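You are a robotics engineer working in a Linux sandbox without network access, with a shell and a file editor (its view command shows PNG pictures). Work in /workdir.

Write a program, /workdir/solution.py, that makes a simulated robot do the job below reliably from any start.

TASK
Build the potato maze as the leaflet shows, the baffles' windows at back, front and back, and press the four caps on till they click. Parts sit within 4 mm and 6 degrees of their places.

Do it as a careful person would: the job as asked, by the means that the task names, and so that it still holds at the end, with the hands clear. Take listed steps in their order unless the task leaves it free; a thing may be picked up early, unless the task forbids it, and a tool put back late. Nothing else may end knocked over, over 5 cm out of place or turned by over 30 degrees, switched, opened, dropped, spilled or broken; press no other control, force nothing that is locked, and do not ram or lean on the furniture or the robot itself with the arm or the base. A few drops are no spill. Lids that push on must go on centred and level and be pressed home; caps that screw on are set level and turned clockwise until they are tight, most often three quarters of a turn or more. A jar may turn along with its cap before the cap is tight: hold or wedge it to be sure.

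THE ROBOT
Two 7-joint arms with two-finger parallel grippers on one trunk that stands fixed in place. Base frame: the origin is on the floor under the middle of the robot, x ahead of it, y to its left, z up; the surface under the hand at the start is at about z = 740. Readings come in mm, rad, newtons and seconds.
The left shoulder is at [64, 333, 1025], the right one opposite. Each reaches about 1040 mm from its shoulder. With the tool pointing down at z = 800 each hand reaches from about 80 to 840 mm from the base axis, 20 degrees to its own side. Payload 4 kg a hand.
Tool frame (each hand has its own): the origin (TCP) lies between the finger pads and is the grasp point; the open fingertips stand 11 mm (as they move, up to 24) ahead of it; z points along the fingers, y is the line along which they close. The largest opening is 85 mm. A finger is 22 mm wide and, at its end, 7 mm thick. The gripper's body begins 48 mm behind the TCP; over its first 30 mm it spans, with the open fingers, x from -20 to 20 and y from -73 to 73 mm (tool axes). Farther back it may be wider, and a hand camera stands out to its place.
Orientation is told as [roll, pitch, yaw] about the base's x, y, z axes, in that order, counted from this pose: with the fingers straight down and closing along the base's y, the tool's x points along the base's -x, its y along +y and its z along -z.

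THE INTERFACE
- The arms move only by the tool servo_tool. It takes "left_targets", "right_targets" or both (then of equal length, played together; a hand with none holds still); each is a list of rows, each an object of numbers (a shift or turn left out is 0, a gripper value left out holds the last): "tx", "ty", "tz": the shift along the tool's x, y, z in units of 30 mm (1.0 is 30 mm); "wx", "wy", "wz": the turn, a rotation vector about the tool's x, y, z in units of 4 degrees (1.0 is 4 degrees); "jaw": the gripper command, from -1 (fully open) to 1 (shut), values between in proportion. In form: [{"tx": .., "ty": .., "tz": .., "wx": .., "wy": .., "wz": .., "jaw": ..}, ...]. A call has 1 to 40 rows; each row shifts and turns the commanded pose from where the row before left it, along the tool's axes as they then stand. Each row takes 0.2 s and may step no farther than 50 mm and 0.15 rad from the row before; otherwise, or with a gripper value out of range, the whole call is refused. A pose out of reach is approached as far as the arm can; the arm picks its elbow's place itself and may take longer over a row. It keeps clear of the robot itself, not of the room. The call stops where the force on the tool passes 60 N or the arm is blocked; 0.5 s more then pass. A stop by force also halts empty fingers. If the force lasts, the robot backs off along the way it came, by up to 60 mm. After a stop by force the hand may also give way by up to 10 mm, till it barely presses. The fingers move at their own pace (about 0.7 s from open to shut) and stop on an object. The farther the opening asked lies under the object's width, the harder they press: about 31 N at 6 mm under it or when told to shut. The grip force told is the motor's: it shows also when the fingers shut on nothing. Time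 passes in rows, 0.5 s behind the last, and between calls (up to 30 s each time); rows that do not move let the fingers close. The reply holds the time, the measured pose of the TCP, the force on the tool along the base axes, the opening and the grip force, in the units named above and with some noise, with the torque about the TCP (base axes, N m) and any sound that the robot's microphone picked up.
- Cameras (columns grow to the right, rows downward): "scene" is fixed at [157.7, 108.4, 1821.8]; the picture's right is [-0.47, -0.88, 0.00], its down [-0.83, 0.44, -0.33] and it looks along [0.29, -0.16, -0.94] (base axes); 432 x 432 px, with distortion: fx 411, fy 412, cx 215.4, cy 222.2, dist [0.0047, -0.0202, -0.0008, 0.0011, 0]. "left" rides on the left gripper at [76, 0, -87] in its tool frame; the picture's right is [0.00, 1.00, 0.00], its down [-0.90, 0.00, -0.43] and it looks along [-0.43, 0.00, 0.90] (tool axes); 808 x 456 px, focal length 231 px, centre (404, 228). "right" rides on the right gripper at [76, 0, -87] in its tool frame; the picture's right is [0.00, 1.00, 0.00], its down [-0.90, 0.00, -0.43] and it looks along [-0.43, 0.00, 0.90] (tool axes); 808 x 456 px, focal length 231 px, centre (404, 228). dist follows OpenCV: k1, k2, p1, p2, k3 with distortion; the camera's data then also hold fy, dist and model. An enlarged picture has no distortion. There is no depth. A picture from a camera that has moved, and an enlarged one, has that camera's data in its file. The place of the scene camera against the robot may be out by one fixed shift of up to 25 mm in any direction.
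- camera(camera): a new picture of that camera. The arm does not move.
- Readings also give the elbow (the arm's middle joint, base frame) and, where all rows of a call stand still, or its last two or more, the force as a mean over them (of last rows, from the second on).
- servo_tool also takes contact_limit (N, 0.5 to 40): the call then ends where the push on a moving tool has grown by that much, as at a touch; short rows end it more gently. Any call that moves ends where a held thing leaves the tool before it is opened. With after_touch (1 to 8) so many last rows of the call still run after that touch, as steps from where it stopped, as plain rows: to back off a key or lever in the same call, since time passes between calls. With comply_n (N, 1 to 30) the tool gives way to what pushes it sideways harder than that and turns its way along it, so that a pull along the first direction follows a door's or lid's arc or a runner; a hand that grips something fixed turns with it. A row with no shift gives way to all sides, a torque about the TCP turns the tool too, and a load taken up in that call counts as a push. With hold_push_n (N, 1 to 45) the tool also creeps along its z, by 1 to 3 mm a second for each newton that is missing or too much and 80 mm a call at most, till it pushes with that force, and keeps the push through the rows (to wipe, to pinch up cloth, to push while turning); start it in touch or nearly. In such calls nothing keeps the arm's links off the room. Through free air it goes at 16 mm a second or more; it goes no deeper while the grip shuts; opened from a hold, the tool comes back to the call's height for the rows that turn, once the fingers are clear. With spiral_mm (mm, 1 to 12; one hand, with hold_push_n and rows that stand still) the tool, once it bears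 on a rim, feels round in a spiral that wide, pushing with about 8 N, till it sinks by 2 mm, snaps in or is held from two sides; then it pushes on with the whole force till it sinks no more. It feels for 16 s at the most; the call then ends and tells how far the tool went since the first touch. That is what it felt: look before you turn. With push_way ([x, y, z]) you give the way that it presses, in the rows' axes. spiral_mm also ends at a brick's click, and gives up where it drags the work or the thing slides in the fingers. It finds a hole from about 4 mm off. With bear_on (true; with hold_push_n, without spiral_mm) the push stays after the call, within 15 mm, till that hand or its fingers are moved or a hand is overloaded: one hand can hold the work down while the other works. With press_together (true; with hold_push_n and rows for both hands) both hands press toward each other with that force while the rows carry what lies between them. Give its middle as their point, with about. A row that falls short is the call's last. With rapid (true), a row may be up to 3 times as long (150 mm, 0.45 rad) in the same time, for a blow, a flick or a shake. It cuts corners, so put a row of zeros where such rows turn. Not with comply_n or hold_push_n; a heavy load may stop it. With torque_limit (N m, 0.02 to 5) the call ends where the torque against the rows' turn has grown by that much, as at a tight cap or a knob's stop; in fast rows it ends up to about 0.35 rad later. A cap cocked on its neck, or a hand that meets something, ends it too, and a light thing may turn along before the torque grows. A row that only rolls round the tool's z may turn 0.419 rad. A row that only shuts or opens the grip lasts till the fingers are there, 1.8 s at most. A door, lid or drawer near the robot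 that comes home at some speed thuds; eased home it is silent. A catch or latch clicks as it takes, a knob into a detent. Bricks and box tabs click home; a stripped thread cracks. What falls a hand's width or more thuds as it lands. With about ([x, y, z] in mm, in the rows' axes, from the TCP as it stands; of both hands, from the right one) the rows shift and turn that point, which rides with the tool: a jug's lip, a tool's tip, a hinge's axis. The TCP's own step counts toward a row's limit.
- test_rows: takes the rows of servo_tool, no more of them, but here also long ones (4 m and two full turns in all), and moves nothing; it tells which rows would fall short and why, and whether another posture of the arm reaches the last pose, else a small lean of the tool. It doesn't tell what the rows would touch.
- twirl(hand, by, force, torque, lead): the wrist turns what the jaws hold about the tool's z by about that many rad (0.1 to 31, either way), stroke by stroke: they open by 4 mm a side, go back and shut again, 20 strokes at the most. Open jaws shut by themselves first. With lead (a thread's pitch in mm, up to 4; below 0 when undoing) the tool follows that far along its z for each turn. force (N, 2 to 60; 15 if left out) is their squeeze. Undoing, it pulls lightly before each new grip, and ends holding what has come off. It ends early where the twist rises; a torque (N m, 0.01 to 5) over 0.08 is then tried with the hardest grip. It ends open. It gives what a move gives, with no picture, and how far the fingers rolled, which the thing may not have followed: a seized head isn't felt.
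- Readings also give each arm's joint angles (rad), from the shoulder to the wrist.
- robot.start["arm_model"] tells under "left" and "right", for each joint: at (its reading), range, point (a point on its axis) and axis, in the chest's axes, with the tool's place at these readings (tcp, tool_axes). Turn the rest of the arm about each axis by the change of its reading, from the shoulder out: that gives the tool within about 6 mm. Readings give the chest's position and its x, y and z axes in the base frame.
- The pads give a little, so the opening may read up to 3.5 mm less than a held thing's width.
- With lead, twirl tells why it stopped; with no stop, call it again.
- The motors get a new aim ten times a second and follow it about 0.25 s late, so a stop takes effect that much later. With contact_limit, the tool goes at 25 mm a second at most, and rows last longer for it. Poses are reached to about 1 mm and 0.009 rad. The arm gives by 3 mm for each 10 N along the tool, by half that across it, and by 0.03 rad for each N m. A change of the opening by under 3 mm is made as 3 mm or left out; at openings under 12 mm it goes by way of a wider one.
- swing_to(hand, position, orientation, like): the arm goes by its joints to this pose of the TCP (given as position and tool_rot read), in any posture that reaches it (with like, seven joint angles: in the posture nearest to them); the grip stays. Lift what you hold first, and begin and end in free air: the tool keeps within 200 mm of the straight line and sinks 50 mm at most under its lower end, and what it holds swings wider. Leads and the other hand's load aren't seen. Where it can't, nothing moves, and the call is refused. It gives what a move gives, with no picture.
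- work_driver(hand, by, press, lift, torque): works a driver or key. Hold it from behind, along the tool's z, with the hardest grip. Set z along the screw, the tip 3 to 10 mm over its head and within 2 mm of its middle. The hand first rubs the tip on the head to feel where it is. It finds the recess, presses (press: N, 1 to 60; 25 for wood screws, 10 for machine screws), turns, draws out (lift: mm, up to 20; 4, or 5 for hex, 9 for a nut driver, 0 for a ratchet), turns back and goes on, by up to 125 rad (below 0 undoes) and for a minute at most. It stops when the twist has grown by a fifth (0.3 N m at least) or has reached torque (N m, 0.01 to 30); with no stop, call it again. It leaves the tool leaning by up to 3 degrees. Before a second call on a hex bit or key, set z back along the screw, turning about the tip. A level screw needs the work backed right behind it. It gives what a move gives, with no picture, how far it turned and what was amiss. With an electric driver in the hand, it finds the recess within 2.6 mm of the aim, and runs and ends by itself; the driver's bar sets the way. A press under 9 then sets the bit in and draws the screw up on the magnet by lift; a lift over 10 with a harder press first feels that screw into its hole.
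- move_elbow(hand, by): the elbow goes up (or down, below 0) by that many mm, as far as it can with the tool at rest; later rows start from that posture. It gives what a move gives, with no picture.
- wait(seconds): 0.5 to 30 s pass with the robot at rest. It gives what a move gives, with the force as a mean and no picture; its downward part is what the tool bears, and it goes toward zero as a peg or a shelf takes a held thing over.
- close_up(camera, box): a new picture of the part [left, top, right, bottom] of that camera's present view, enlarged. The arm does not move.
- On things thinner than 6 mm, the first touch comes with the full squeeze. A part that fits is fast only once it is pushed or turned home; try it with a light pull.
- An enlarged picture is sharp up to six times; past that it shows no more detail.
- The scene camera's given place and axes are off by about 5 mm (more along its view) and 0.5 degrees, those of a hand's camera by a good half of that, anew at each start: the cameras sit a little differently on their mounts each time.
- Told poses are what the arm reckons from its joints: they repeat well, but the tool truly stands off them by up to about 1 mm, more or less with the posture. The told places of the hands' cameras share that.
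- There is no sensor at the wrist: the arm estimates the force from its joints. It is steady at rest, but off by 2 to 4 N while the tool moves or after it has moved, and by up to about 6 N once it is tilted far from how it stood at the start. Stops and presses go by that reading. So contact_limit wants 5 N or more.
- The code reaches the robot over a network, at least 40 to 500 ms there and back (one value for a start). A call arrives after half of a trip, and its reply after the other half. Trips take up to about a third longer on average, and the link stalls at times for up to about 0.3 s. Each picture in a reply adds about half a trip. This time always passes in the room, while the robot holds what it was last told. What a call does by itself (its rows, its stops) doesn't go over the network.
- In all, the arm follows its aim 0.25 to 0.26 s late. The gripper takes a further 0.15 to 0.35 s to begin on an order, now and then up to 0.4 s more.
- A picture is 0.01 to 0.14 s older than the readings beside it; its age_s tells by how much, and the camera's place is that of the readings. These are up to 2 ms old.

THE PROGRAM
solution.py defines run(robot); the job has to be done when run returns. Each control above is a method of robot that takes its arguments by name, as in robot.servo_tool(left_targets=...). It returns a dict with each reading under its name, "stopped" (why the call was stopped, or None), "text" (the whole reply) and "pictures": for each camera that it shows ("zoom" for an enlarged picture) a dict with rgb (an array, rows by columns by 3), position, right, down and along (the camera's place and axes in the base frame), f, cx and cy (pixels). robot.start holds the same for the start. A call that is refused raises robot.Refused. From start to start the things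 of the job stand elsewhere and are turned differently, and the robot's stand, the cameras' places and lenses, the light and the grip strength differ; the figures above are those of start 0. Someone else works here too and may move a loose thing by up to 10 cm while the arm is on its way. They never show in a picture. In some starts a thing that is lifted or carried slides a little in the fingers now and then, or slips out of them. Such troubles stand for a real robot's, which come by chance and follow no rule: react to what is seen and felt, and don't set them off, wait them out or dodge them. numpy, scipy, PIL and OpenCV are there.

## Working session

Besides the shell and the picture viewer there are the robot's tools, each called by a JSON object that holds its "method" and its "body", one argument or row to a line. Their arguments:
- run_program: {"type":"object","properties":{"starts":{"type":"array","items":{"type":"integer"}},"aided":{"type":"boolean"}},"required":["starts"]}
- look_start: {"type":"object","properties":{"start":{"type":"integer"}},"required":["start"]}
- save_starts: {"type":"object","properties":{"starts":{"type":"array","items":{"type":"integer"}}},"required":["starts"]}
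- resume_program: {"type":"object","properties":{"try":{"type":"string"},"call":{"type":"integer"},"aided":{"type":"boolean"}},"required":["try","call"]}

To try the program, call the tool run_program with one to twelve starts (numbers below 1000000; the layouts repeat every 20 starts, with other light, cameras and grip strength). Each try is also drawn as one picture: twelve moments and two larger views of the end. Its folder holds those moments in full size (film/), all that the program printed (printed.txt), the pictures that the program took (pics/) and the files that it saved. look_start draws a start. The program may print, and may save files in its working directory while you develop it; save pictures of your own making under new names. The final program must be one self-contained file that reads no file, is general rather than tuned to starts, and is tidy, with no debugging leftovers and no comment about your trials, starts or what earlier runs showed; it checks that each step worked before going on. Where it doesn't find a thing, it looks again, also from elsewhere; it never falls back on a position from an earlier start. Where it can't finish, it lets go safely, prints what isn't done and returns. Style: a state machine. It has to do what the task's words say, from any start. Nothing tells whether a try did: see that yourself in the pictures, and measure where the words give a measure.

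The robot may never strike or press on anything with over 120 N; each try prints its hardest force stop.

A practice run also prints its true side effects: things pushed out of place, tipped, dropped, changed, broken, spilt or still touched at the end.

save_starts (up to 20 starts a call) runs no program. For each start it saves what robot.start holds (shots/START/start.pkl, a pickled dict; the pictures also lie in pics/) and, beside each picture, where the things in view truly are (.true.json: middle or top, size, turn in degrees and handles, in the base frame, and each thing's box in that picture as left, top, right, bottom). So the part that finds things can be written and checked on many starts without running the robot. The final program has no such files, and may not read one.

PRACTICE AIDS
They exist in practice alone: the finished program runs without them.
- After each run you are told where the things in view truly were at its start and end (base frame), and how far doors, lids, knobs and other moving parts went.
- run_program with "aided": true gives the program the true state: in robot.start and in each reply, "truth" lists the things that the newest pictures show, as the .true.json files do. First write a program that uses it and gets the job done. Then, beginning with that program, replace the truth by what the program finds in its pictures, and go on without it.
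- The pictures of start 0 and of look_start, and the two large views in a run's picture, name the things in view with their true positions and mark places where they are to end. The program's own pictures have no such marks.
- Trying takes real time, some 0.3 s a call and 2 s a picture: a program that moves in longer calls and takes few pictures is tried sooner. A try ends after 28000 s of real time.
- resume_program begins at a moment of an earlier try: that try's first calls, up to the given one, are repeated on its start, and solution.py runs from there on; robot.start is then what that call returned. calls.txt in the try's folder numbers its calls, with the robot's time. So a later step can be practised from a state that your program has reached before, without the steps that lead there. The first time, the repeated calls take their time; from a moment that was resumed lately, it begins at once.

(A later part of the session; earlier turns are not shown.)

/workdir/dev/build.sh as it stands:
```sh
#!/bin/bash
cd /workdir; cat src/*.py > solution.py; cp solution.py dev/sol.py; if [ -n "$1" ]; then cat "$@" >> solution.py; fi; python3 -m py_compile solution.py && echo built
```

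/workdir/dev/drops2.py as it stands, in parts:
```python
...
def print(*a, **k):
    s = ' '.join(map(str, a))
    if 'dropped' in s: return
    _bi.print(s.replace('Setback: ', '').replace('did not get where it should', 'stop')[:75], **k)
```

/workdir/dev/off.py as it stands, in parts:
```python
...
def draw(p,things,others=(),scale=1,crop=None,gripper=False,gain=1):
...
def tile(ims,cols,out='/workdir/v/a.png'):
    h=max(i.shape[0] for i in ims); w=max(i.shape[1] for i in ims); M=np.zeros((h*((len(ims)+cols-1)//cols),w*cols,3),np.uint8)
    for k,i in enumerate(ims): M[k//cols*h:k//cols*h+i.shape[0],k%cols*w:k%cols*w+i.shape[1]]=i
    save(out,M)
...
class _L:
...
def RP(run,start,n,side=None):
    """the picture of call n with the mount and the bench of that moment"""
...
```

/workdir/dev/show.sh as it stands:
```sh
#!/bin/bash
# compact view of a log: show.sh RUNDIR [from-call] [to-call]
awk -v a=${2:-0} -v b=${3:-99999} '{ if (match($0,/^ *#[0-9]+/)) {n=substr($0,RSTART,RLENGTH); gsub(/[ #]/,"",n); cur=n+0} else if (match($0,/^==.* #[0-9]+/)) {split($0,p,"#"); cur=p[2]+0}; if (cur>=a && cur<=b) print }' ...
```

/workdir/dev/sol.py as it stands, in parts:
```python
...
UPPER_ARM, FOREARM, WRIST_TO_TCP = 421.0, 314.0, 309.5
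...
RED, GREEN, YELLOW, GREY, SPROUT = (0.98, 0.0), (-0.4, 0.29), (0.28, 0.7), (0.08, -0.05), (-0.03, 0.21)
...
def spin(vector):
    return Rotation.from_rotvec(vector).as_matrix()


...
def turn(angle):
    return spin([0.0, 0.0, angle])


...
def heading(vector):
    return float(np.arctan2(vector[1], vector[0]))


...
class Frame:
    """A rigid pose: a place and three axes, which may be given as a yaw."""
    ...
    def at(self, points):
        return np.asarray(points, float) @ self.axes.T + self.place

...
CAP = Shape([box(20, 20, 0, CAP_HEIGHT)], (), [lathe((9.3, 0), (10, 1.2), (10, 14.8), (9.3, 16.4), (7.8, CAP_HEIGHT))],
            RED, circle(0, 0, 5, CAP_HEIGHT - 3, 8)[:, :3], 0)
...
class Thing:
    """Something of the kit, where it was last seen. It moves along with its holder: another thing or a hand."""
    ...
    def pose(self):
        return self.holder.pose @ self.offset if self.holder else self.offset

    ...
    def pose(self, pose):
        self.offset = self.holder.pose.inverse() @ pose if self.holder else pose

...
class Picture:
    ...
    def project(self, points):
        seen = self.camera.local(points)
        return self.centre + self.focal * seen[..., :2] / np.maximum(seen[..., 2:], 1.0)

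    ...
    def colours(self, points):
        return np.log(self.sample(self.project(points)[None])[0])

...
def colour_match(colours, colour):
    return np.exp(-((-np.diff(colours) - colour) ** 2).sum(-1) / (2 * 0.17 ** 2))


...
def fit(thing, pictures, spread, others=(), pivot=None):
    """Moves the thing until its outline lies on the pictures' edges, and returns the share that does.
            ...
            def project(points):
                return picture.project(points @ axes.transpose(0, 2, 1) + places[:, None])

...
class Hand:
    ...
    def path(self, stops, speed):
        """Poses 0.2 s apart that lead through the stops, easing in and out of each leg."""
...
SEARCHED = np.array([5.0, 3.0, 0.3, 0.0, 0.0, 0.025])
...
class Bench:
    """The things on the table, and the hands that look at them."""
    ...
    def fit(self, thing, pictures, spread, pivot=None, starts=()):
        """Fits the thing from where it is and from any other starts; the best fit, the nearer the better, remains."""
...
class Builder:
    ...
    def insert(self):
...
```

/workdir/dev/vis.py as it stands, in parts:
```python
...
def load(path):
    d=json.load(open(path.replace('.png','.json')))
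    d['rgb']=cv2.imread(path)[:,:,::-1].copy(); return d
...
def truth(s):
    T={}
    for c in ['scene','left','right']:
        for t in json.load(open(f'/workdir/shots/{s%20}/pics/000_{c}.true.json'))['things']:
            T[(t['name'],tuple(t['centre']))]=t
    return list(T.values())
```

```bash
cd /workdir && W=190 dev/show.sh 030_start104 507 514; python3 - <<'E'
import json
for l in open('runs/030_start104/truth.jsonl'):
    n,T=json.loads(l)
    if n in (435,482,483,509,510,513,516,518):
        print(n,[(t['centre'],t['tilt']) for t in T if t['name']=='post cap'])
E
ls runs/030_start104/pics | tail -22 | grep png | tr '\n' ' '
```

```text
== approach cap 4 #507 t1026
 plan right lean 0 twist -7 spare 373
 #508 t1028 r 1r p[641.9 32.9 918.5] F[ 2. 0.8 -0.3] w30.4 
 #509 t1032 r 14r p[ 416.3 -290.9 918.2] F[ 1.2 2. -1.3] w36.4 
 fit cap 4 [510] s1.5 -> 0.95 d[ 0.5 0.17 -0.04][0. 0. 0.] TRUTH d[-215.5 -461.4 -116.5] dyaw 0.0 tilt 0 
== take cap 4 #510 t1032
 plan right lean 0 twist -7 spare 373
 #511 t1034 r 1r p[ 416.8 -290.4 918.3] F[ 1.5 2.2 -1.9] w36.4 
 #512 t1039 r 6r cl9 p[ 417.5 -290.6 794.5] F[1.2 0.9 2.4] w36.4 
 fit cap 4 [513] s1.5 -> 0.12 d[ 0.22 -0.18 -0. ][0. 0. 0.] TRUTH d[-215.3 -461.5 -116.5] dyaw 0.0 tilt 0 
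!! SETBACK the cap 4 has gone from under the hand
== recover cap 4 #513 t1039
 #514 t1042 r 11r p[ 417.8 -290.5 918.6] F[-0.2 0.9 -2. ] w36.4 
483 [([633.0, 171.0, 869.0], 0)]
510 [([633.0, 171.0, 869.0], 0)]
513 [([633.0, 171.0, 869.0], 0)]
516 [([633.0, 171.0, 869.0], 0)]
518 [([633.0, 171.0, 869.0], 0)]
544_zoom.png 545_zoom.png 551_zoom.png 559_zoom.png 562_zoom.png 565_zoom.png 568_right.png 571_right.png 573_right.png 575_right.png 577_right.png 
```

```bash
cd /workdir && python3 - <<'E'
import cv2, numpy as np
ims=[cv2.imread(f'runs/030_start104/pics/{n}.png') for n in ('562_zoom','565_zoom','568_right','571_right')]
print([i.shape for i in ims])
ims=[cv2.resize(i,(606,342)) for i in ims]
cv2.imwrite('v/a.png',np.vstack([np.hstack(ims[:2]),np.hstack(ims[2:])]))
E
tail -5 runs/030_start104/calls.txt | cut -c1-150
```

```text
[(456, 808, 3), (456, 808, 3), (456, 808, 3), (456, 808, 3)]
520 1059.0 s camera
521 1064.8 s servo_tool
522 1065.0 s camera
523 1069.4 s servo_tool
524 1069.7 s camera
```

View /workdir/v/a.png

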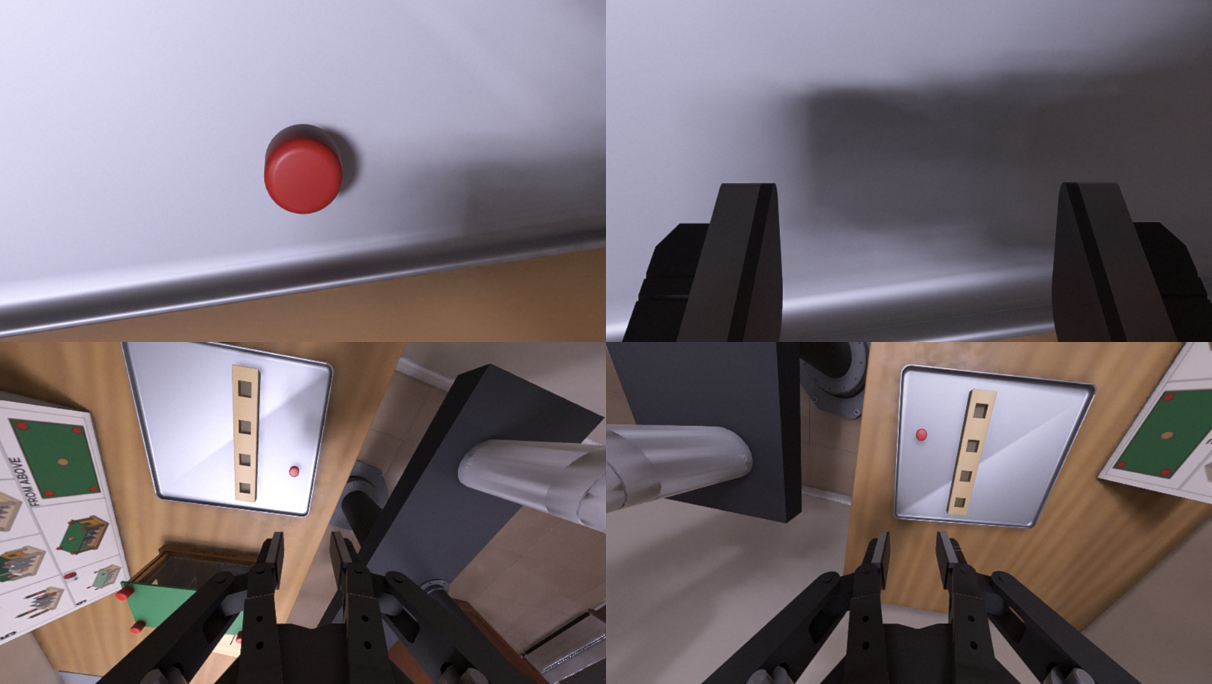

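```bash
cd /workdir && cat dev/off.py | head -60; dev/build.sh; python3 - <<'E'
import sys; sys.path.insert(0,'dev')
from off import *
for n in (516,518,520):
    r=RP('030',104,n)
    print(type(r))
    break
E
```

```text
"""offline helpers: load logged pictures as Picture objects, draw overlays"""
import sys,glob,json,time; sys.path.insert(0,'/workdir/dev')
from sol import *
import vis
from vis import save,truth
np.set_printoptions(precision=2,suppress=True,linewidth=200)
rad,deg=np.radians,np.degrees
ML=np.array([-0.94,3.54,0.03,.00577,.00748,-.00584]); MR=np.array([-3.71,-0.27,-4.96,.0005,-.0011,-.0025])
class H: pass
def pic(path,mount=np.zeros(6),width=85):
    d=vis.load(path); h=H(); h.mount=np.array(mount,float); h.width=width
    cam=Frame(d['position'],Rotation.from_matrix(np.array([d['right'],d['down'],d['along']]).T).as_matrix())
    h.pose=cam@Frame(CAMERA_PLACE,CAMERA_AXES).inverse()
    p=Picture(d,h); p.tool=h.pose; p.rgb=d['rgb']; return p
def P(run,n,m=np.zeros(6),width=85): return pic(glob.glob(f'/workdir/runs/{run:03d}_*/pics/{n:03d}_*.png')[0],m,width)
def draw(p,things,others=(),scale=1,crop=None,gripper=False,gain=1):
    im=cv2.resize(np.clip(p.rgb*float(gain),0,255).astype(np.uint8),None,fx=scale,fy=scale,interpolation=cv2.INTER_CUBIC); U=[]
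    for t in things:
        e=t.outline(p.camera.place,[p.gripper,*things,*others]); u=p.project(t.pose.at(e[:,:3]))*scale; U.append(u)
        for a in u:
            if 0<=a[0]<im.shape[1] and 0<=a[1]<im.shape[0]: im[int(a[1]),int(a[0])]=(0,255,255); im[int(a[1]),min(int(a[0])+1,im.shape[1]-1)]=(0,255,255)
    if gripper:
        for b in p.gripper.shape.boxes[[0,2,3,4,5]]:
            c=p.project(p.gripper.pose.at(Shape([b]).corners))*scale
            cv2.polylines(im,[cv2.convexHull(c.astype(np.int32))],True,(255,0,255),1)
    if crop:
        u=np.vstack(U); lo=np.maximum(u.min(0)-crop,0).astype(int); hi=(u.max(0)+crop).astype(int); im=im[lo[1]:hi[1],lo[0]:hi[0]]
    return im
def tile(ims,cols,out='/workdir/v/a.png'):
    h=max(i.shape[0] for i in ims); w=max(i.shape[1] for i in ims); M=np.zeros((h*((len(ims)+cols-1)//cols),w*cols,3),np.uint8)
    for k,i in enumerate(ims): M[k//cols*h:k//cols*h+i.shape[0],k%cols*w:k%cols*w+i.shape[1]]=i
    save(out,M)
def fmt(F): return f'{F.place} rot {deg(Rotation.from_matrix(F.axes).as_euler("xyz"))}'
class _L:
    def __init__(s): s.readings={f'{h}_{k}':v for h in('left','right') for k,v in (('position',[0,0,0]),('tool_rot',[0,0,0]),('gripper_width',85))}
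def rundir(run,start): return glob.glob(f'/workdir/runs/{run:03d}_start{start}*')[0]
def RP(run,start,n,side=None):
    """the picture of call n with the mount and the bench of that moment"""
    R=rundir(run,start); L=[json.loads(l) for l in open(R+'/pics.jsonl')]
    files=sorted(f for f in glob.glob(R+'/pics/*.png') if not f.split('/')[-1].startswith('000'))
    later=[d for d in L if d['n']>0]
    if n==0: d=[d for d in L if d['n']==0 and d['side']==side][0]; f=R+f'/pics/000_{side}.png'
    else: k=[d['n'] for d in later].index(n); d=later[k]; f=files[k]
    link=_L(); b=Bench(link); hand=b.hands[d['side']=='right']; hand.mount=np.array(d['mount'])
    tool=Frame(*d['tool']); s=d['side']
    link.readings.update({s+'_position':tool.place,s+'_tool_rot':Rotation.from_matrix(tool.axes@np.diag([-1.,1,-1])).as_euler('xyz'),s+'_gripper_width':d['width']})
    by={t.name:t for t in b.kit}; by.update(left=b.hands[0],right=b.hands[1])
    for name,holder,off in d['things']:
        if name in by: by[name].holder=by.get(holder); by[name].offset=Frame(*off) if off else None
    data=vis.load(f); p=Picture(data,hand); p.rgb=data['rgb']; p.file=f
    return p,b
builtTraceback (most recent call last):
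  File "<stdin>", line 4, in <module>
  File "/workdir/dev/off.py", line 39, in RP
    R=rundir(run,start); L=[json.loads(l) for l in open(R+'/pics.jsonl')]
  File "/workdir/dev/off.py", line 36, in rundir
    def rundir(run,start): return glob.glob(f'/workdir/runs/{run:03d}_start{start}*')[0]
                                                            ^^^^^^^^^
ValueError: Unknown format code 'd' for object of type 'str'
```

```bash
cd /workdir && python3 - <<'E'
import sys; sys.path.insert(0,'dev')
from off import *
ims=[]
for n in (516,518,520):
    p,b=RP(30,104,n)
    c=np.array([413,-208,744.])
    t=Thing('c',CAP,Frame(c))
    col=p.colours(t.pose.at(CAP.spots))
    print(n,p.file[-14:],(-np.diff(col)).mean(0),np.exp(col).mean(0),colour_match(col,RED).mean(), 'fit',fit(t,[p],SEARCHED))
    g=p.colours(np.array([[413,-250,744.],[413,-170,744.]])); print('   tray',-np.diff(g),np.exp(g))
    ims.append(draw(p,[],scale=6)[int(6*p.project(c)[1])-120:int(6*p.project(c)[1])+120,int(6*p.project(c)[0])-120:int(6*p.project(c)[0])+120])
tile(ims,3)
E
grep -h 'search cap' runs/020_*/log.txt runs/019_*/log.txt | sed -E 's/.*r[0-9]+ \[\(([0-9.]+),[^)]*\), \(([0-9.]+),[^)]*\), \(([0-9.]+),[^)]*\), \(([0-9.]+),[^)]*\), \(([0-9.]+),.*/\1 \2 \3 \4 \5/' | awk 'NR%4==1' | head -30 | tr '\n' '|'
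```

```text
516 /568_right.png [ 0.52 -0.12] [228.85 136.85 153.92] 0.042748524019207 fit 0.9965027678127841
   tray [[ 0.01 -0.11]
 [ 0.   -0.  ]] [[232.74 229.72 257.15]
 [265.86 264.71 265.99]]
518 /571_right.png [ 0.73 -0.09] [197.72  96.87 105.74] 0.35640871859481826 fit 0.9964935770979692
   tray [[ 0.02 -0.12]
 [ 0.01 -0.12]] [[172.38 169.7  191.69]
 [204.13 201.84 227.34]]
520 /573_right.png [ 0.53 -0.12] [194.13 115.17 130.23] 0.031590196138008564 fit 0.8305302935924588
   tray [[ 0.   -0.02]
 [ 0.   -0.  ]] [[236.77 235.78 241.38]
 [240.95 240.86 241.53]]
0.83 0.82 0.79 0.72 0.2|0.76 0.75 0.73 0.68 0.28|0.83 0.82 0.8 0.8 0.32|0.82 0.81 0.78 0.76 0.28|0.91 0.13 0.12 0.1 0.09|0.85 0.83 0.81 0.78 0.27|0.82 0.82 0.81 0.79 0.33|0.83 0.79 0.75 0.75 0.27|0.82 0.8 0.8 0.79 0.24|0.88 0.81 0.8 0.77 0.15|0.82 0.78 0.76 0.73 0.3|0.84 0.79 0.77 0.77 0.3|0.84 0.83 0.8 0.79 0.16|0.85 0.82 0.81 0.79 0.26|0.84 0.79 0.78 0.74 0.33|0.83 0.79 0.78 0.77 0.18|0.87 0.81 0.81 0.76 0.15|0.76 0.73 0.73 0.71 0.28|0.85 0.84 0.81 0.77 0.24|0.83 0.81 0.79 0.78 0.32|0.82 0.79 0.79 0.75 0.22|0.83 0.82 0.78 0.76 0.15|0.83 0.81 0.79 0.76 0.32|0.82 0.81 0.78 0.77 0.15|
```

```bash
cd /workdir && cat > dev/t_post.py <<'E'
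import sys,pickle; sys.path.insert(0,'dev')
from off import *
st=pickle.load(open('shots/0/start.pkl','rb'))
def fk(side,q):
    m=st['arm_model'][side]; J=m['joints'] if isinstance(m,dict) and 'joints' in m else m
    P=np.array(m['tcp'],float); A=np.array(m['tool_axes'],float).T
    for j,a in reversed(list(zip(J,q))):
        R=spin(np.array(j['axis'])*(a-j['at'])); o=np.array(j['point'],float); P=R@(P-o)+o; A=R@A
    return Frame(P+st['chest position'],A)
def posture(hand,pose):
    arm=hand.arm(pose); length=np.clip(np.linalg.norm(arm),150,UPPER_ARM+FOREARM-1)
    elbow=np.arccos((length**2-UPPER_ARM**2-FOREARM**2)/(2*UPPER_ARM*FOREARM))
    shoulder=np.arctan2(np.hypot(arm[0],arm[1]),arm[2])-np.arcsin(FOREARM*np.sin(elbow)/length)
    forearm=turn(heading(arm))@spin([0,shoulder+elbow,0])
    roll,bend,twist=Rotation.from_matrix(forearm.T@pose.axes@turn(np.pi)).as_euler('ZYZ')
    return np.array([heading(arm),shoulder,0,elbow,roll,bend,twist])
import off
b=Bench(off._L())
print(st['arm_model']['left'].keys())
for h in b.hands:
    for q in ([.3,.5,0,1.6,.4,1.0,.7],[-.6,.7,0,1.2,-1.0,.6,-1.5]):
        print(h.side,np.array(q),posture(h,fk(h.side,q)))
E
python3 dev/t_post.py; cat dev/dry.py | head -70
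```

```text
dict_keys(['at', 'range', 'point', 'axis', 'slides', 'tcp', 'tool_axes'])
"""dry run: kinematic stub robot, vision stubbed with the truth"""
import sys,pickle,time; sys.path.insert(0,'/workdir/dev')
import numpy as np, sol
from sol import *
from vis import truth
np.set_printoptions(precision=1,suppress=True,linewidth=220)
import os; V=os.environ.get('V')
class Fake:
    class Refused(Exception): pass
    def __init__(s,n):
        s.start=pickle.load(open(f'/workdir/shots/{n}/start.pkl','rb')); s.r=dict(s.start); s.B=None; s.rows=0; s.calls=0; s.pics=0; s.minspare=99; s.maxtw=0; s.near=999; s.minclear=(99,)
        s.pose={h:Frame(s.r[h+'_position'],Rotation.from_euler('xyz',s.r[h+'_tool_rot']).as_matrix()@np.diag([-1.,1,-1])) for h in('left','right')}
    def servo_tool(s,left_targets=None,right_targets=None,**o):
        h='left' if left_targets else 'right'; rows=left_targets or right_targets; s.r['text']=''; B=s.B; hand=B.bench.hands[h=='right']; s.calls+=1
        assert len(rows)<=40
        bl=[]
        for r in rows:
            v=np.array([r.get(k,0) for k in('tx','ty','tz','wx','wy','wz')])*([30]*3+[np.radians(4)]*3)
            assert np.linalg.norm(v[:3])<=50 and np.linalg.norm(v[3:])<=.15,v
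            s.pose[h]=s.pose[h].nudged(v); s.rows+=1; bl.append(hand.spare_bend(s.pose[h]))
            if 'jaw' in r: s.r[h+'_gripper_width']=max((1-r['jaw'])*42.5,B.step.grip.width if B.steps and r['jaw']==1 else 0)
            s.minspare=min(s.minspare,hand.spare_reach(s.pose[h])); s.short=min(getattr(s,"short",999),np.linalg.norm(hand.arm(s.pose[h]))); s.near=min(s.near,hand.spare_bend(s.pose[h]) if s.calls>1 else 999); s.apart=min(getattr(s,'apart',999),flat_distance(s.pose['left'].place,s.pose['right'].place) if s.calls>2 else 999)
            if s.calls>8: s.maxtw=max(s.maxtw,abs(hand.twist(s.pose[h])))
        if V and s.calls>1 and min(bl)<35: print('   ',h,B.steps[0].part.name if B.steps else '',np.round([bl[0],min(bl),bl[-1]]),s.pose[h].place)
        if o.get('contact_limit')==7: s.pose[h]=s.pose[h].raised(4)
        if not B.steps and len(rows)==4 and 'wx' not in rows[0]: s.r['text']='heard: snap'
        p=s.pose[h]; s.r[h+'_position']=p.place.tolist(); s.r[h+'_tool_rot']=Rotation.from_matrix(p.axes@np.diag([-1.,1,-1])).as_euler('xyz').tolist()
        s.r[h+'_joint angles']=[0]*6+[-hand.outward*hand.twist(p)]
        if B.steps and B.bench.things:
            c=B.bench.clearance(p.at(gripper_skin(s.r[h+'_gripper_width']))[None],B.step.part)[0]
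            k=B.step.part.name[:2]+('t' if flat_distance(p.place,B.bench.base.pose.place)>150 else 's'); s.mc=getattr(s,'mc',{}); s.mc[k]=min(s.mc.get(k,99),round(float(c),1))
        return dict(s.r)
    def camera(s,camera,box=None):
        s.pics+=1; c=s.pose[camera]@Frame(CAMERA_PLACE,CAMERA_AXES)
        d=dict(rgb=np.zeros((20,20,3)),f=231,cx=404,cy=228,position=c.place,right=c.axes[:,0],down=c.axes[:,1],along=c.axes[:,2])
        s.r['text']=''
        return dict(s.r,pictures={camera:d,'zoom':d})
    close_up=camera
    def move_elbow(s,**k): return dict(s.r)
    swing_to=move_elbow
def go(n,verbose):
    d={}
    for t in truth(n): d.setdefault(t['name'],[]).append(t)
    F=Fake(n); B=Builder(F); F.B=B; b=B.bench
    fr=lambda t,z:Frame([*t['centre'][:2],z],np.radians(t['yaw']))
    b.base.offset=fr(d['maze base'][0],764); b.rack.offset=fr(d['window wall'][0],762).moved(y=120); b.lid.offset=fr(d['maze lid'][0],744)
    L=b.lid.offset; b.stand.offset=L.moved(0,-110,21); b.pot.offset=fr(d['clay pot'][0],744); b.potato.offset=fr(d['seed potato'][0],744)
    for c,(x,y) in zip(b.caps,((45,-163),(95,-163),(45,-203),(95,-203))): c.offset=L.moved(x,y)
    sol.fit=lambda *a,**k:0.9; Bench.recognise=lambda *a:True; sol.least_squares=lambda f,x:type('R',(),{'x':x}); Builder.window_side=lambda *a:1
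    out=[]; i0=Builder.let_go
    def lg(self):
        h=self.hand; out.append(f"{self.step.part.name[:2]}{h.side[0].upper()}{np.degrees(self.grasp.lean):.0f}/{np.degrees(h.twist(h.pose)):.0f}"); return i0(self)
    B.let_go=lambda:lg(B); t0=time.time(); B.run()
    print(n,' '.join(out),f'| spare {F.minspare:.0f} short {F.short:.0f} bend {F.near:.0f} apart {F.apart:.0f} twist {np.degrees(F.maxtw):.0f} clear {" ".join(f"{k}{v}" for k,v in F.mc.items() if v<7)}',flush=True)
for n in map(int,sys.argv[1:]): go(n,False)Traceback (most recent call last):
  File "/workdir/dev/t_post.py", line 22, in <module>
    print(h.side,np.array(q),posture(h,fk(h.side,q)))
                                       ~~^^^^^^^^^^
  File "/workdir/dev/t_post.py", line 8, in fk
    R=spin(np.array(j['axis'])*(a-j['at'])); o=np.array(j['point'],float); P=R@(P-o)+o; A=R@A
                    ~^^^^^^^^
TypeError: string indices must be integers, not 'str'
```

```bash
cd /workdir && python3 - <<'E'
s=open('dev/t_post.py').read()
s=s.replace("J=m['joints'] if isinstance(m,dict) and 'joints' in m else m","J=[{k:m[k][i] for k in ('at','point','axis')} for i in range(7)]")
open('dev/t_post.py','w').write(s)
E
python3 dev/t_post.py
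```

```text
dict_keys(['at', 'range', 'point', 'axis', 'slides', 'tcp', 'tool_axes'])
left [0.3 0.5 0.  1.6 0.4 1.  0.7] [-0.31  0.5   0.    1.61  0.4   1.    0.69]
left [-0.6  0.7  0.   1.2 -1.   0.6 -1.5] [ 0.6   0.69  0.    1.21 -1.01  0.59 -1.49]
right [0.3 0.5 0.  1.6 0.4 1.  0.7] [ 0.31  0.5   0.    1.6  -0.4   1.   -0.69]
right [-0.6  0.7  0.   1.2 -1.   0.6 -1.5] [-0.6   0.69  0.    1.21  1.01  0.59  1.49]
```

```bash
cd /workdir && for s in 100 101 102 105; do echo "--- $s"; grep -nE 'DEV|PIN|RETRIEVE|SETBACK' runs/030_start$s/log.txt | sed -E 's/ +/ /g; s/the (left|right) hand did not get where it should/stop/; s/around \[[^]]*\] //; s/ dyaw [-0-9.]+//' | cut -c1-135 | grep -v 'dropped$' | head -${N:-34}; done 2>&1 | grep -E -A3 'pot |short wall|window wall|cap [24]|---' | head -90
```

```text
--- 100
172:DEV dropped pot lift
205: PIN [37, 39, 41] -> 0.81 at [ 378. -287. 761.] tilt 1 TRUTH d[-0.1 0. -0.9] tilt 0
207: RETRIEVE right grasp [ 0. 0. 42.15][180. 0. 45.] lean 0 tool tilt 1 twist 37
255:DEV dropped potato carry
--
669:DEV dropped window wall descent
690:!! SETBACK stop: stopped in row 1 (left hand): the force on the tool changed by as much as was asked; the commanded pose now lies o
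711:!! SETBACK the window wall has not gone into its seat
730:!! SETBACK the window wall has not gone into its seat
748:!! SETBACK the window wall has not gone into its seat
766:!! SETBACK the window wall has not gone into its seat
784:!! SETBACK the window wall has not gone into its seat
802:!! SETBACK the window wall has not gone into its seat
820:!! SETBACK the window wall has not gone into its seat
--- 101
163:!! SETBACK stop: stopped in row 10 (right hand): the held thing left the tool; the commanded pose is now the measured one
190: PIN [37, 39, 41] -> 0.71 at [ 439. -225. 761.] tilt 0 TRUTH d[ 0.6 -0.5 -1.1] tilt 0
205: PIN [47, 49, 51] -> 0.72 at [ 439. -225. 760.] tilt 1 TRUTH d[ 0.5 -0.4 -1.6] tilt 0
--
289:!! SETBACK the pot is nowhere to be seen
310: PIN [110, 112, 114] -> 0.49 at [ 412. -111. 788.] tilt 167 TRUTH d[ 3.9 0.2 30.3] tilt 0
326: PIN [121, 123, 125] -> 0.23 at [609. 143. 777.] tilt 3 TRUTH d[201. 254.4 19.1] tilt 0
340: PIN [128, 130, 132] -> 0.43 at [ 454. -178. 892.] tilt 95 TRUTH d[ 46.2 -67.4 134. ] tilt 0
341:!! SETBACK the pot is nowhere to be seen
--- 102
169:DEV dropped pot lift
194: PIN [38, 40, 42] -> 0.81 at [ 343. -179. 761.] tilt 1 TRUTH d[ 0.7 1. -1.1] tilt 0
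196: RETRIEVE right grasp [ 0. 0. 42.15][180. 0. 45.] lean 0 tool tilt 1 twist 16
244:DEV dropped potato carry
--
741:DEV dropped window wall lift
762: PIN [331, 333, 335] -> 0.91 at [351. 290. 791.] tilt 6 TRUTH d[-0.4 0.1 -0.2] tilt 6
825:DEV dropped short wall lift
848: PIN [373, 375, 377] -> 0.54 at [515. 338. 791.] tilt 90 TRUTH d[ 5.3 -6.1 0.5] tilt 6
872: PIN [388, 390, 392] -> 0.24 at [396. 91. 810.] tilt 1 TRUTH d[-113.8 -252.7 19. ] tilt 6
874:!! SETBACK there is no way to take hold of the short wall as it lies
894: PIN [396, 398, 400] -> 0.53 at [510. 345. 804.] tilt 5 TRUTH d[-0. 0.9 13. ] tilt 6
916: PIN [410, 412, 414] -> 0.32 at [717. 59. 806.] tilt 153 TRUTH d[ 207. -285.3 15.2] tilt 6
935: PIN [416, 418, 420] -> 0.22 at [392. 80. 891.] tilt 91 TRUTH d[-118. -264.2 99.7] tilt 6
--
--- 105
213:DEV dropped potato carry
232: PIN [59, 61, 63] -> 0.37 at [375. -15. 812.] tilt 5 TRUTH d[-66.7 76.3 55.8] tilt 97
246: PIN [69, 71, 73] -> 0.95 at [441. -91. 757.] tilt 95 TRUTH d[-1.2 -0.2 0.8] tilt 97
--
724:DEV dropped window wall descent
746: PIN [323, 326, 328] -> 0.99 at [487. 108. 807.] tilt 0 TRUTH d[ 0.8 0.3 -0.8] tilt 0
914:DEV dropped lid carry
940: PIN [417, 419, 421] -> 0.97 at [ 482. -214. 774.] tilt 5 TRUTH d[-0.4 -0.3 0.2] tilt 5
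--
1029:DEV dropped cap 2 lift
1064: PIN [483, 485, 487] -> 0.75 at [ 360. -335. 753.] tilt 3 TRUTH d[-0.4 -0.7 1.4] tilt 0
1070:!! SETBACK the cap 2 is not where it was
1092: PIN [493, 495, 497] -> 0.95 at [ 359. -335. 753.] tilt 1 TRUTH d[-0.7 -0.7 0.7] tilt 0
1172:!! SETBACK the cap 4 has gone from under the hand
1197:DEV dropped cap 4 carry
1217: PIN [568, 570, 572] -> 0.30 at [345. -89. 787.] tilt 69 TRUTH d[-104. -231.8 -82.4] tilt 0
1230: PIN [578, 580, 582] -> 0.83 at [336. -80. 750.] tilt 90 TRUTH d[-112.6 -223.3 -118.7] tilt 0
1232: RETRIEVE right grasp [ -4.04 -15.07 28.05][-180. -48. 75.] lean 48 tool tilt 42 twist -42
```

```bash
cd /workdir && sed -n '669,712p' runs/030_start100/log.txt | sed -E "s/ q\[[^]]*\] ey-?[0-9]+//; s/\{'contact_limit': ([0-9]+)\}/cl\1/; s/ +/ /g; s/ real[0-9]+//" | cut -c1-140 | head -30; echo; sed -n '1232,1262p' runs/030_start105/log.txt | sed -E "s/\{'contact_limit': ([0-9]+)\}/cl\1/; s/ +/ /g; s/ real[0-9]+//" | cut -c1-160 | head -12; sed -n '1062,1070p' runs/030_start105/log.txt | sed -E "s/ q\[[^]]*\] ey-?[0-9]+//;s/ +/ /g" | cut -c1-150
```

```text
DEV dropped window wall descent
== recover window wall #298 t597
 #299 t599 l 6r p[319.8 -82.3 981.5] F[-0.3 -1.4 0.1] w3.8 
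== align window wall #299 t599
 #300 t600 l 1r p[288. -65.7 981.6] F[ 0.5 -0.3 -1.2] w3.8 
 fit base [301] s1.5 -> 0.89 d[ 0.03 0.16 -0.02][0. 0. 0.] TRUTH d[-1.4 0.7 -0. ] dyaw -0.4 tilt 0 
 fit post 2 [301] s0.3 -> 0.96 d[-0.12 -0.05 -0.02][-0.02 0.12 0.13] TRUTH d[-1.2 1.4 -0.1] dyaw -0.4 tilt 0 
 fit post 3 [301] s0.3 -> 0.87 d[-0.1 0.04 -0.01][-0.03 0.06 -0.03] TRUTH d[-1.4 1.3 -0.1] dyaw -0.3 tilt 0 
 fit window wall [302] s0.5 -> 0.58 d[ 0.05 -0.36 -1.29][ 0.08 0.02 -0.01] TRUTH d[-0.1 -5.7 30.3] dyaw 0.4 tilt 24 
 fit window wall [302] s0.5 -> 0.61 d[-0.08 -0.4 0.9 ][0.06 0.07 0.03] TRUTH d[-0.2 -5.6 25.5] dyaw 0.5 tilt 24 
 fit window wall [302] s0.5 -> 0.68 d[ 0.03 -0.36 -3.11][ 0.01 -0.02 0.03] TRUTH d[-0.1 -5.7 14.5] dyaw 0.5 tilt 24 
 fit window wall [302] s0.5 -> 0.67 d[-0.12 -0.36 3.45][0. 0.03 0.03] TRUTH d[-0.2 -5.5 14. ] dyaw 0.5 tilt 24 
 fit window wall [302] s4.0 -> 0.58 d[-2.52 -0.16 -1.03][ 0.07 0.06 -0.22] TRUTH d[-0.7 -3.2 30.5] dyaw 0.2 tilt 24 
== insert window wall #302 t600
 #303 t602 l 1r p[288.7 -65.9 998.9] F[-0.6 0.5 0.1] w3.8 
 #304 t603 l 1r p[319.4 -82.6 999.4] F[ 1. -1.1 -0.5] w3.8 
 #305 t605 l 1r cl9 p[319.8 -82.5 963.6] F[-0.8 0.1 0. ] w3.8 
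 fit window wall [306] s0.5 -> 0.66 d[ 0.03 -0.4 -0.82][ 0.02 0.03 -0.02] TRUTH d[ 0.5 -6.4 13.6] dyaw 0.6 tilt 23 
 fit window wall [306] s4.0 -> 0.70 d[-0.27 -0.37 -2.88][ 0. 0.77 -0.03] TRUTH d[ 0.4 -5.8 11.6] dyaw 0.5 tilt 23 
 fit base [306] s0.5 -> 0.76 d[-0.37 0.07 0.01][0. 0. 0.04] TRUTH d[-1. 0.7 -0. ] dyaw -0.3 tilt 0 
 #307 t606 l 1r cl8 p[321.5 -83.2 961.9] F[ 0.7 -0.4 2.3] w3.8 stopped in row 1 (left hand): the force on the tool changed 
!! SETBACK the left hand did not get where it should: stopped in row 1 (left hand): the force on the tool changed by as much as was asked; t
== recover window wall #307 t606
 #308 t608 l 6r p[320. -81.6 999.4] F[-1.6 -0.6 -1.3] w3.8 
== align window wall #308 t608
 #309 t609 l 1r p[289.2 -66.2 999.6] F[ 0.7 -0.7 0.7] w3.8 
 fit base [310] s1.5 -> 0.90 d[-0.31 -0.29 0.03][0. 0. 0.01] TRUTH d[-1.2 1.1 0. ] dyaw -0.3 tilt 0 
 fit post 2 [310] s0.3 -> 0.97 d[-0.11 -0.05 -0.01][-0.03 0.08 -0.03] TRUTH d[-0.9 1.8 -0. ] dyaw -0.5 tilt 0 
 fit post 3 [310] s0.3 -> 0.89 d[-0.04 0.02 -0.01][ 0.04 0.08 -0.01] TRUTH d[-1.2 1.7 -0. ] dyaw -0.3 tilt 0 
 fit window wall [311] s0.5 -> 0.75 d[ 0.15 0.51 -4.91][ 0.03 -0.05 0.03] TRUTH d[ 0.4 -5.4 9.7] dyaw 0.5 tilt 25 

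 RETRIEVE right grasp [ -4.04 -15.07 28.05][-180. -48. 75.] lean 48 tool tilt 42 twist -42
 #583 t1222 r 25r p[356.8 -78.5 918.4] F[1.4 1.7 0.8] w35.9 q[ 0.46 0.78 0.04 1.38 -0.35 1.66 -0.56] ey-202 
 #584 t1224 r 6r cl9 p[356.5 -78.8 885.7] F[0.6 1.4 2.4] w35.9 q[ 0.46 0.83 0.04 1.41 -0.35 1.58 -0.54] ey-197 stopped in row 3 (right hand): the force on the t
!! SETBACK the right hand did not get where it should: stopped in row 3 (right hand): the force on the tool changed by as much as was asked; the commanded pose 
== recover cap 4 #584 t1224
 #585 t1226 r 6r p[356.5 -79. 918.3] F[ 0.6 0.9 -0.4] w35.9 q[ 0.46 0.78 0.04 1.38 -0.35 1.65 -0.57] ey-203 
== seek cap 4 #585 t1226
 #586 t1229 r 11r p[336.4 -80.6 999.8] F[-0.6 -0.7 -1.1] w85.3 q[ 0.86 0.2 0.16 1.79 -0.04 1.16 -1.34] ey-269 
 fit base [587] s1.5 -> 0.72 d[-0.62 -0.08 -0.15][ 0. 0. -0.] TRUTH d[-1.7 -1.3 -0.1] dyaw 0.4 tilt 0 
 search base [587] r130 [(0.23, 415.0, 30.0, 48), (0.21, 415.0, 30.0, -132), (0.14, 400.0, 12.0, -132), (0.11, 400.0, 12.0, 48), (0.1, 442.0, 60.0, 48), (0.1, 4
 fit base [587] s5.0 -> 0.73 d[-0.56 -0.05 -0.12][0. 0. 0.4] TRUTH d[-1.7 -1.2 -0.3] dyaw 0.4 tilt 0 
 fit post stand [587] s1.5 -> 0.81 d[ 0.21 0.05 -0.04][ 0. 0. -0.02] 
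 any [483, 485, 487] (2, 0.7) -> 0.45 at [ 327. -333. 866.] tilt 108 TRUTH d[-33.1 0.8 113.8] dyaw 0.0 tilt 0
 any [483, 485, 487] (2, 0.7) -> 0.65 at [ 360. -335. 753.] tilt 3 TRUTH d[-0.4 -0.7 1.4] dyaw 0.0 tilt 0
 PIN [483, 485, 487] around [ 358. -334. 752.] -> 0.75 at [ 360. -335. 753.] tilt 3 TRUTH d[-0.4 -0.7 1.4] dyaw 0.0 tilt 0
== approach cap 2 #487 t996 real1022
 plan right lean 0 twist 1 spare 432
 #488 t1008 r 16r p[ 371.7 -335.3 918.3] F[-1.3 -0.2 0.3] w35.9 
 fit cap 2 [489] s1.5 -> 0.00 d[-0. 0. 0.][ 0. 0. -0.] TRUTH d[-0.4 -1.2 0.5] dyaw 0.0 tilt 0 
 search cap 2 [489] r130 [(0.78, 360.0, -335.0, 0), (0.43, 318.0, -331.0, 0), (0.21, 312.0, -377.0, 0), (0.06, 372.0, -385.0, 0), (0.04, 394.0, -395.0
!! SETBACK the cap 2 is not where it was
```

```bash
cd /workdir && cp -r src old/src_030 && cat dev/ed.py && cat dev/t_pin.py | head -30
```

```text
import glob
def sub(a,b,n=1):
    hits=[p for p in sorted(glob.glob('/workdir/src/*.py')) if a in open(p).read()]
    assert len(hits)==1,(hits,a)
    s=open(hits[0]).read(); assert n==0 or s.count(a)==n,(s.count(a),a)
    open(hits[0],'w').write(s.replace(a,b))
def between(start,end,new):
    hits=[p for p in sorted(glob.glob('/workdir/src/*.py')) if start in open(p).read()]
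    assert len(hits)==1,(hits,start)
    s=open(hits[0]).read(); assert s.count(start)==1,start; i=s.index(start); j=s.index(end,i+1) if end else len(s)
    open(hits[0],'w').write(s[:i]+new+s[j:])
from t_hunt import *
def pinpoint(shape,pictures,centre,others,log=None):
    half=shape.high-shape.middle; size=np.linalg.norm(half)
    spread=np.r_[[1.0]*3,1/np.maximum(size/2.5,size-half)]
    def refine(pose,scales):
        t=Thing('x',shape,pose)
        for scale in scales: s=fit(t,pictures,scale*spread,others,Frame(t.pose.at(shape.middle),t.pose.axes))
        n=sum(len(t.outline(p.camera.place,others)) for p in pictures)
        col=sum(0.4*np.mean([colour_match(p.colours(t.pose.at(pts)),c) for p in pictures]) for pts,c in shape.patches[1:])
        return s+0.05*np.log(n/200+1e-3)+col,s,t.pose
    tries=sorted([refine(t.pose,(3.0,3.0,1.0)) for t in hunt(shape,pictures,centre,25,others)],key=lambda x:-x[0])
    if not tries: return [],[]
    mid=Frame(shape.middle)
    flips=[q for q in QUARTER_TURNS if np.all(abs(abs(q)@half-half)<0.15*half)]
    if shape.symmetry in(0,4): flips=[np.eye(3),np.diag([1.,-1,-1])]+([] if shape.symmetry else [q for q in QUARTER_TURNS if q[2,2]==0 and q[2,0]==1])
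    fl=sorted([refine(tries[0][2]@Frame(shape.middle,q)@mid.inverse(),(2.5,0.7)) for q in flips],key=lambda x:-x[0])
    return tries,fl
def one(d):
    P,b,part=setup(d); t0=time.time(); shape=MARKED[part.shape]
    c=np.array(d['truth']['centre']); r,fl=pinpoint(shape,P[1:],c+np.random.default_rng(1).normal(size=3)*7,b.things)
    F=lambda r:' '.join(f'{s:.2f} e{np.linalg.norm(p.at(shape.middle)-c):.0f} t{deg(np.arccos(p.axes[2,2])):.0f};' for s,sc,p in r)
    return d,fl,f"{d['start']}@{d['pics'][0]} {d['name'][:8]:8s} t{d['truth']['tilt']:3d} {time.time()-t0:.0f}s | "+F(r[:1])+' || '+F(fl[:3])
if __name__=='__main__':
    C=[d for d in cases() if d['truth'] and len(d['pics'])>2 and (d['truth']['tilt']>7 or d['mode']=='carry')]
    if len(sys.argv)>1: C=[d for d in C if any(a in d['name'] or a==f"{d['start']}@{d['pics'][0]}" for a in sys.argv[1:])]
    out={}
    with Pool(2) as pool:
        for d,r,s in pool.imap(one,sorted(C,key=lambda d:d['name'])): print(s,flush=True); out[d['start'],d['pics'][0]]=r
    pickle.dump(out,open('/workdir/v/pin.pkl','wb'))
```

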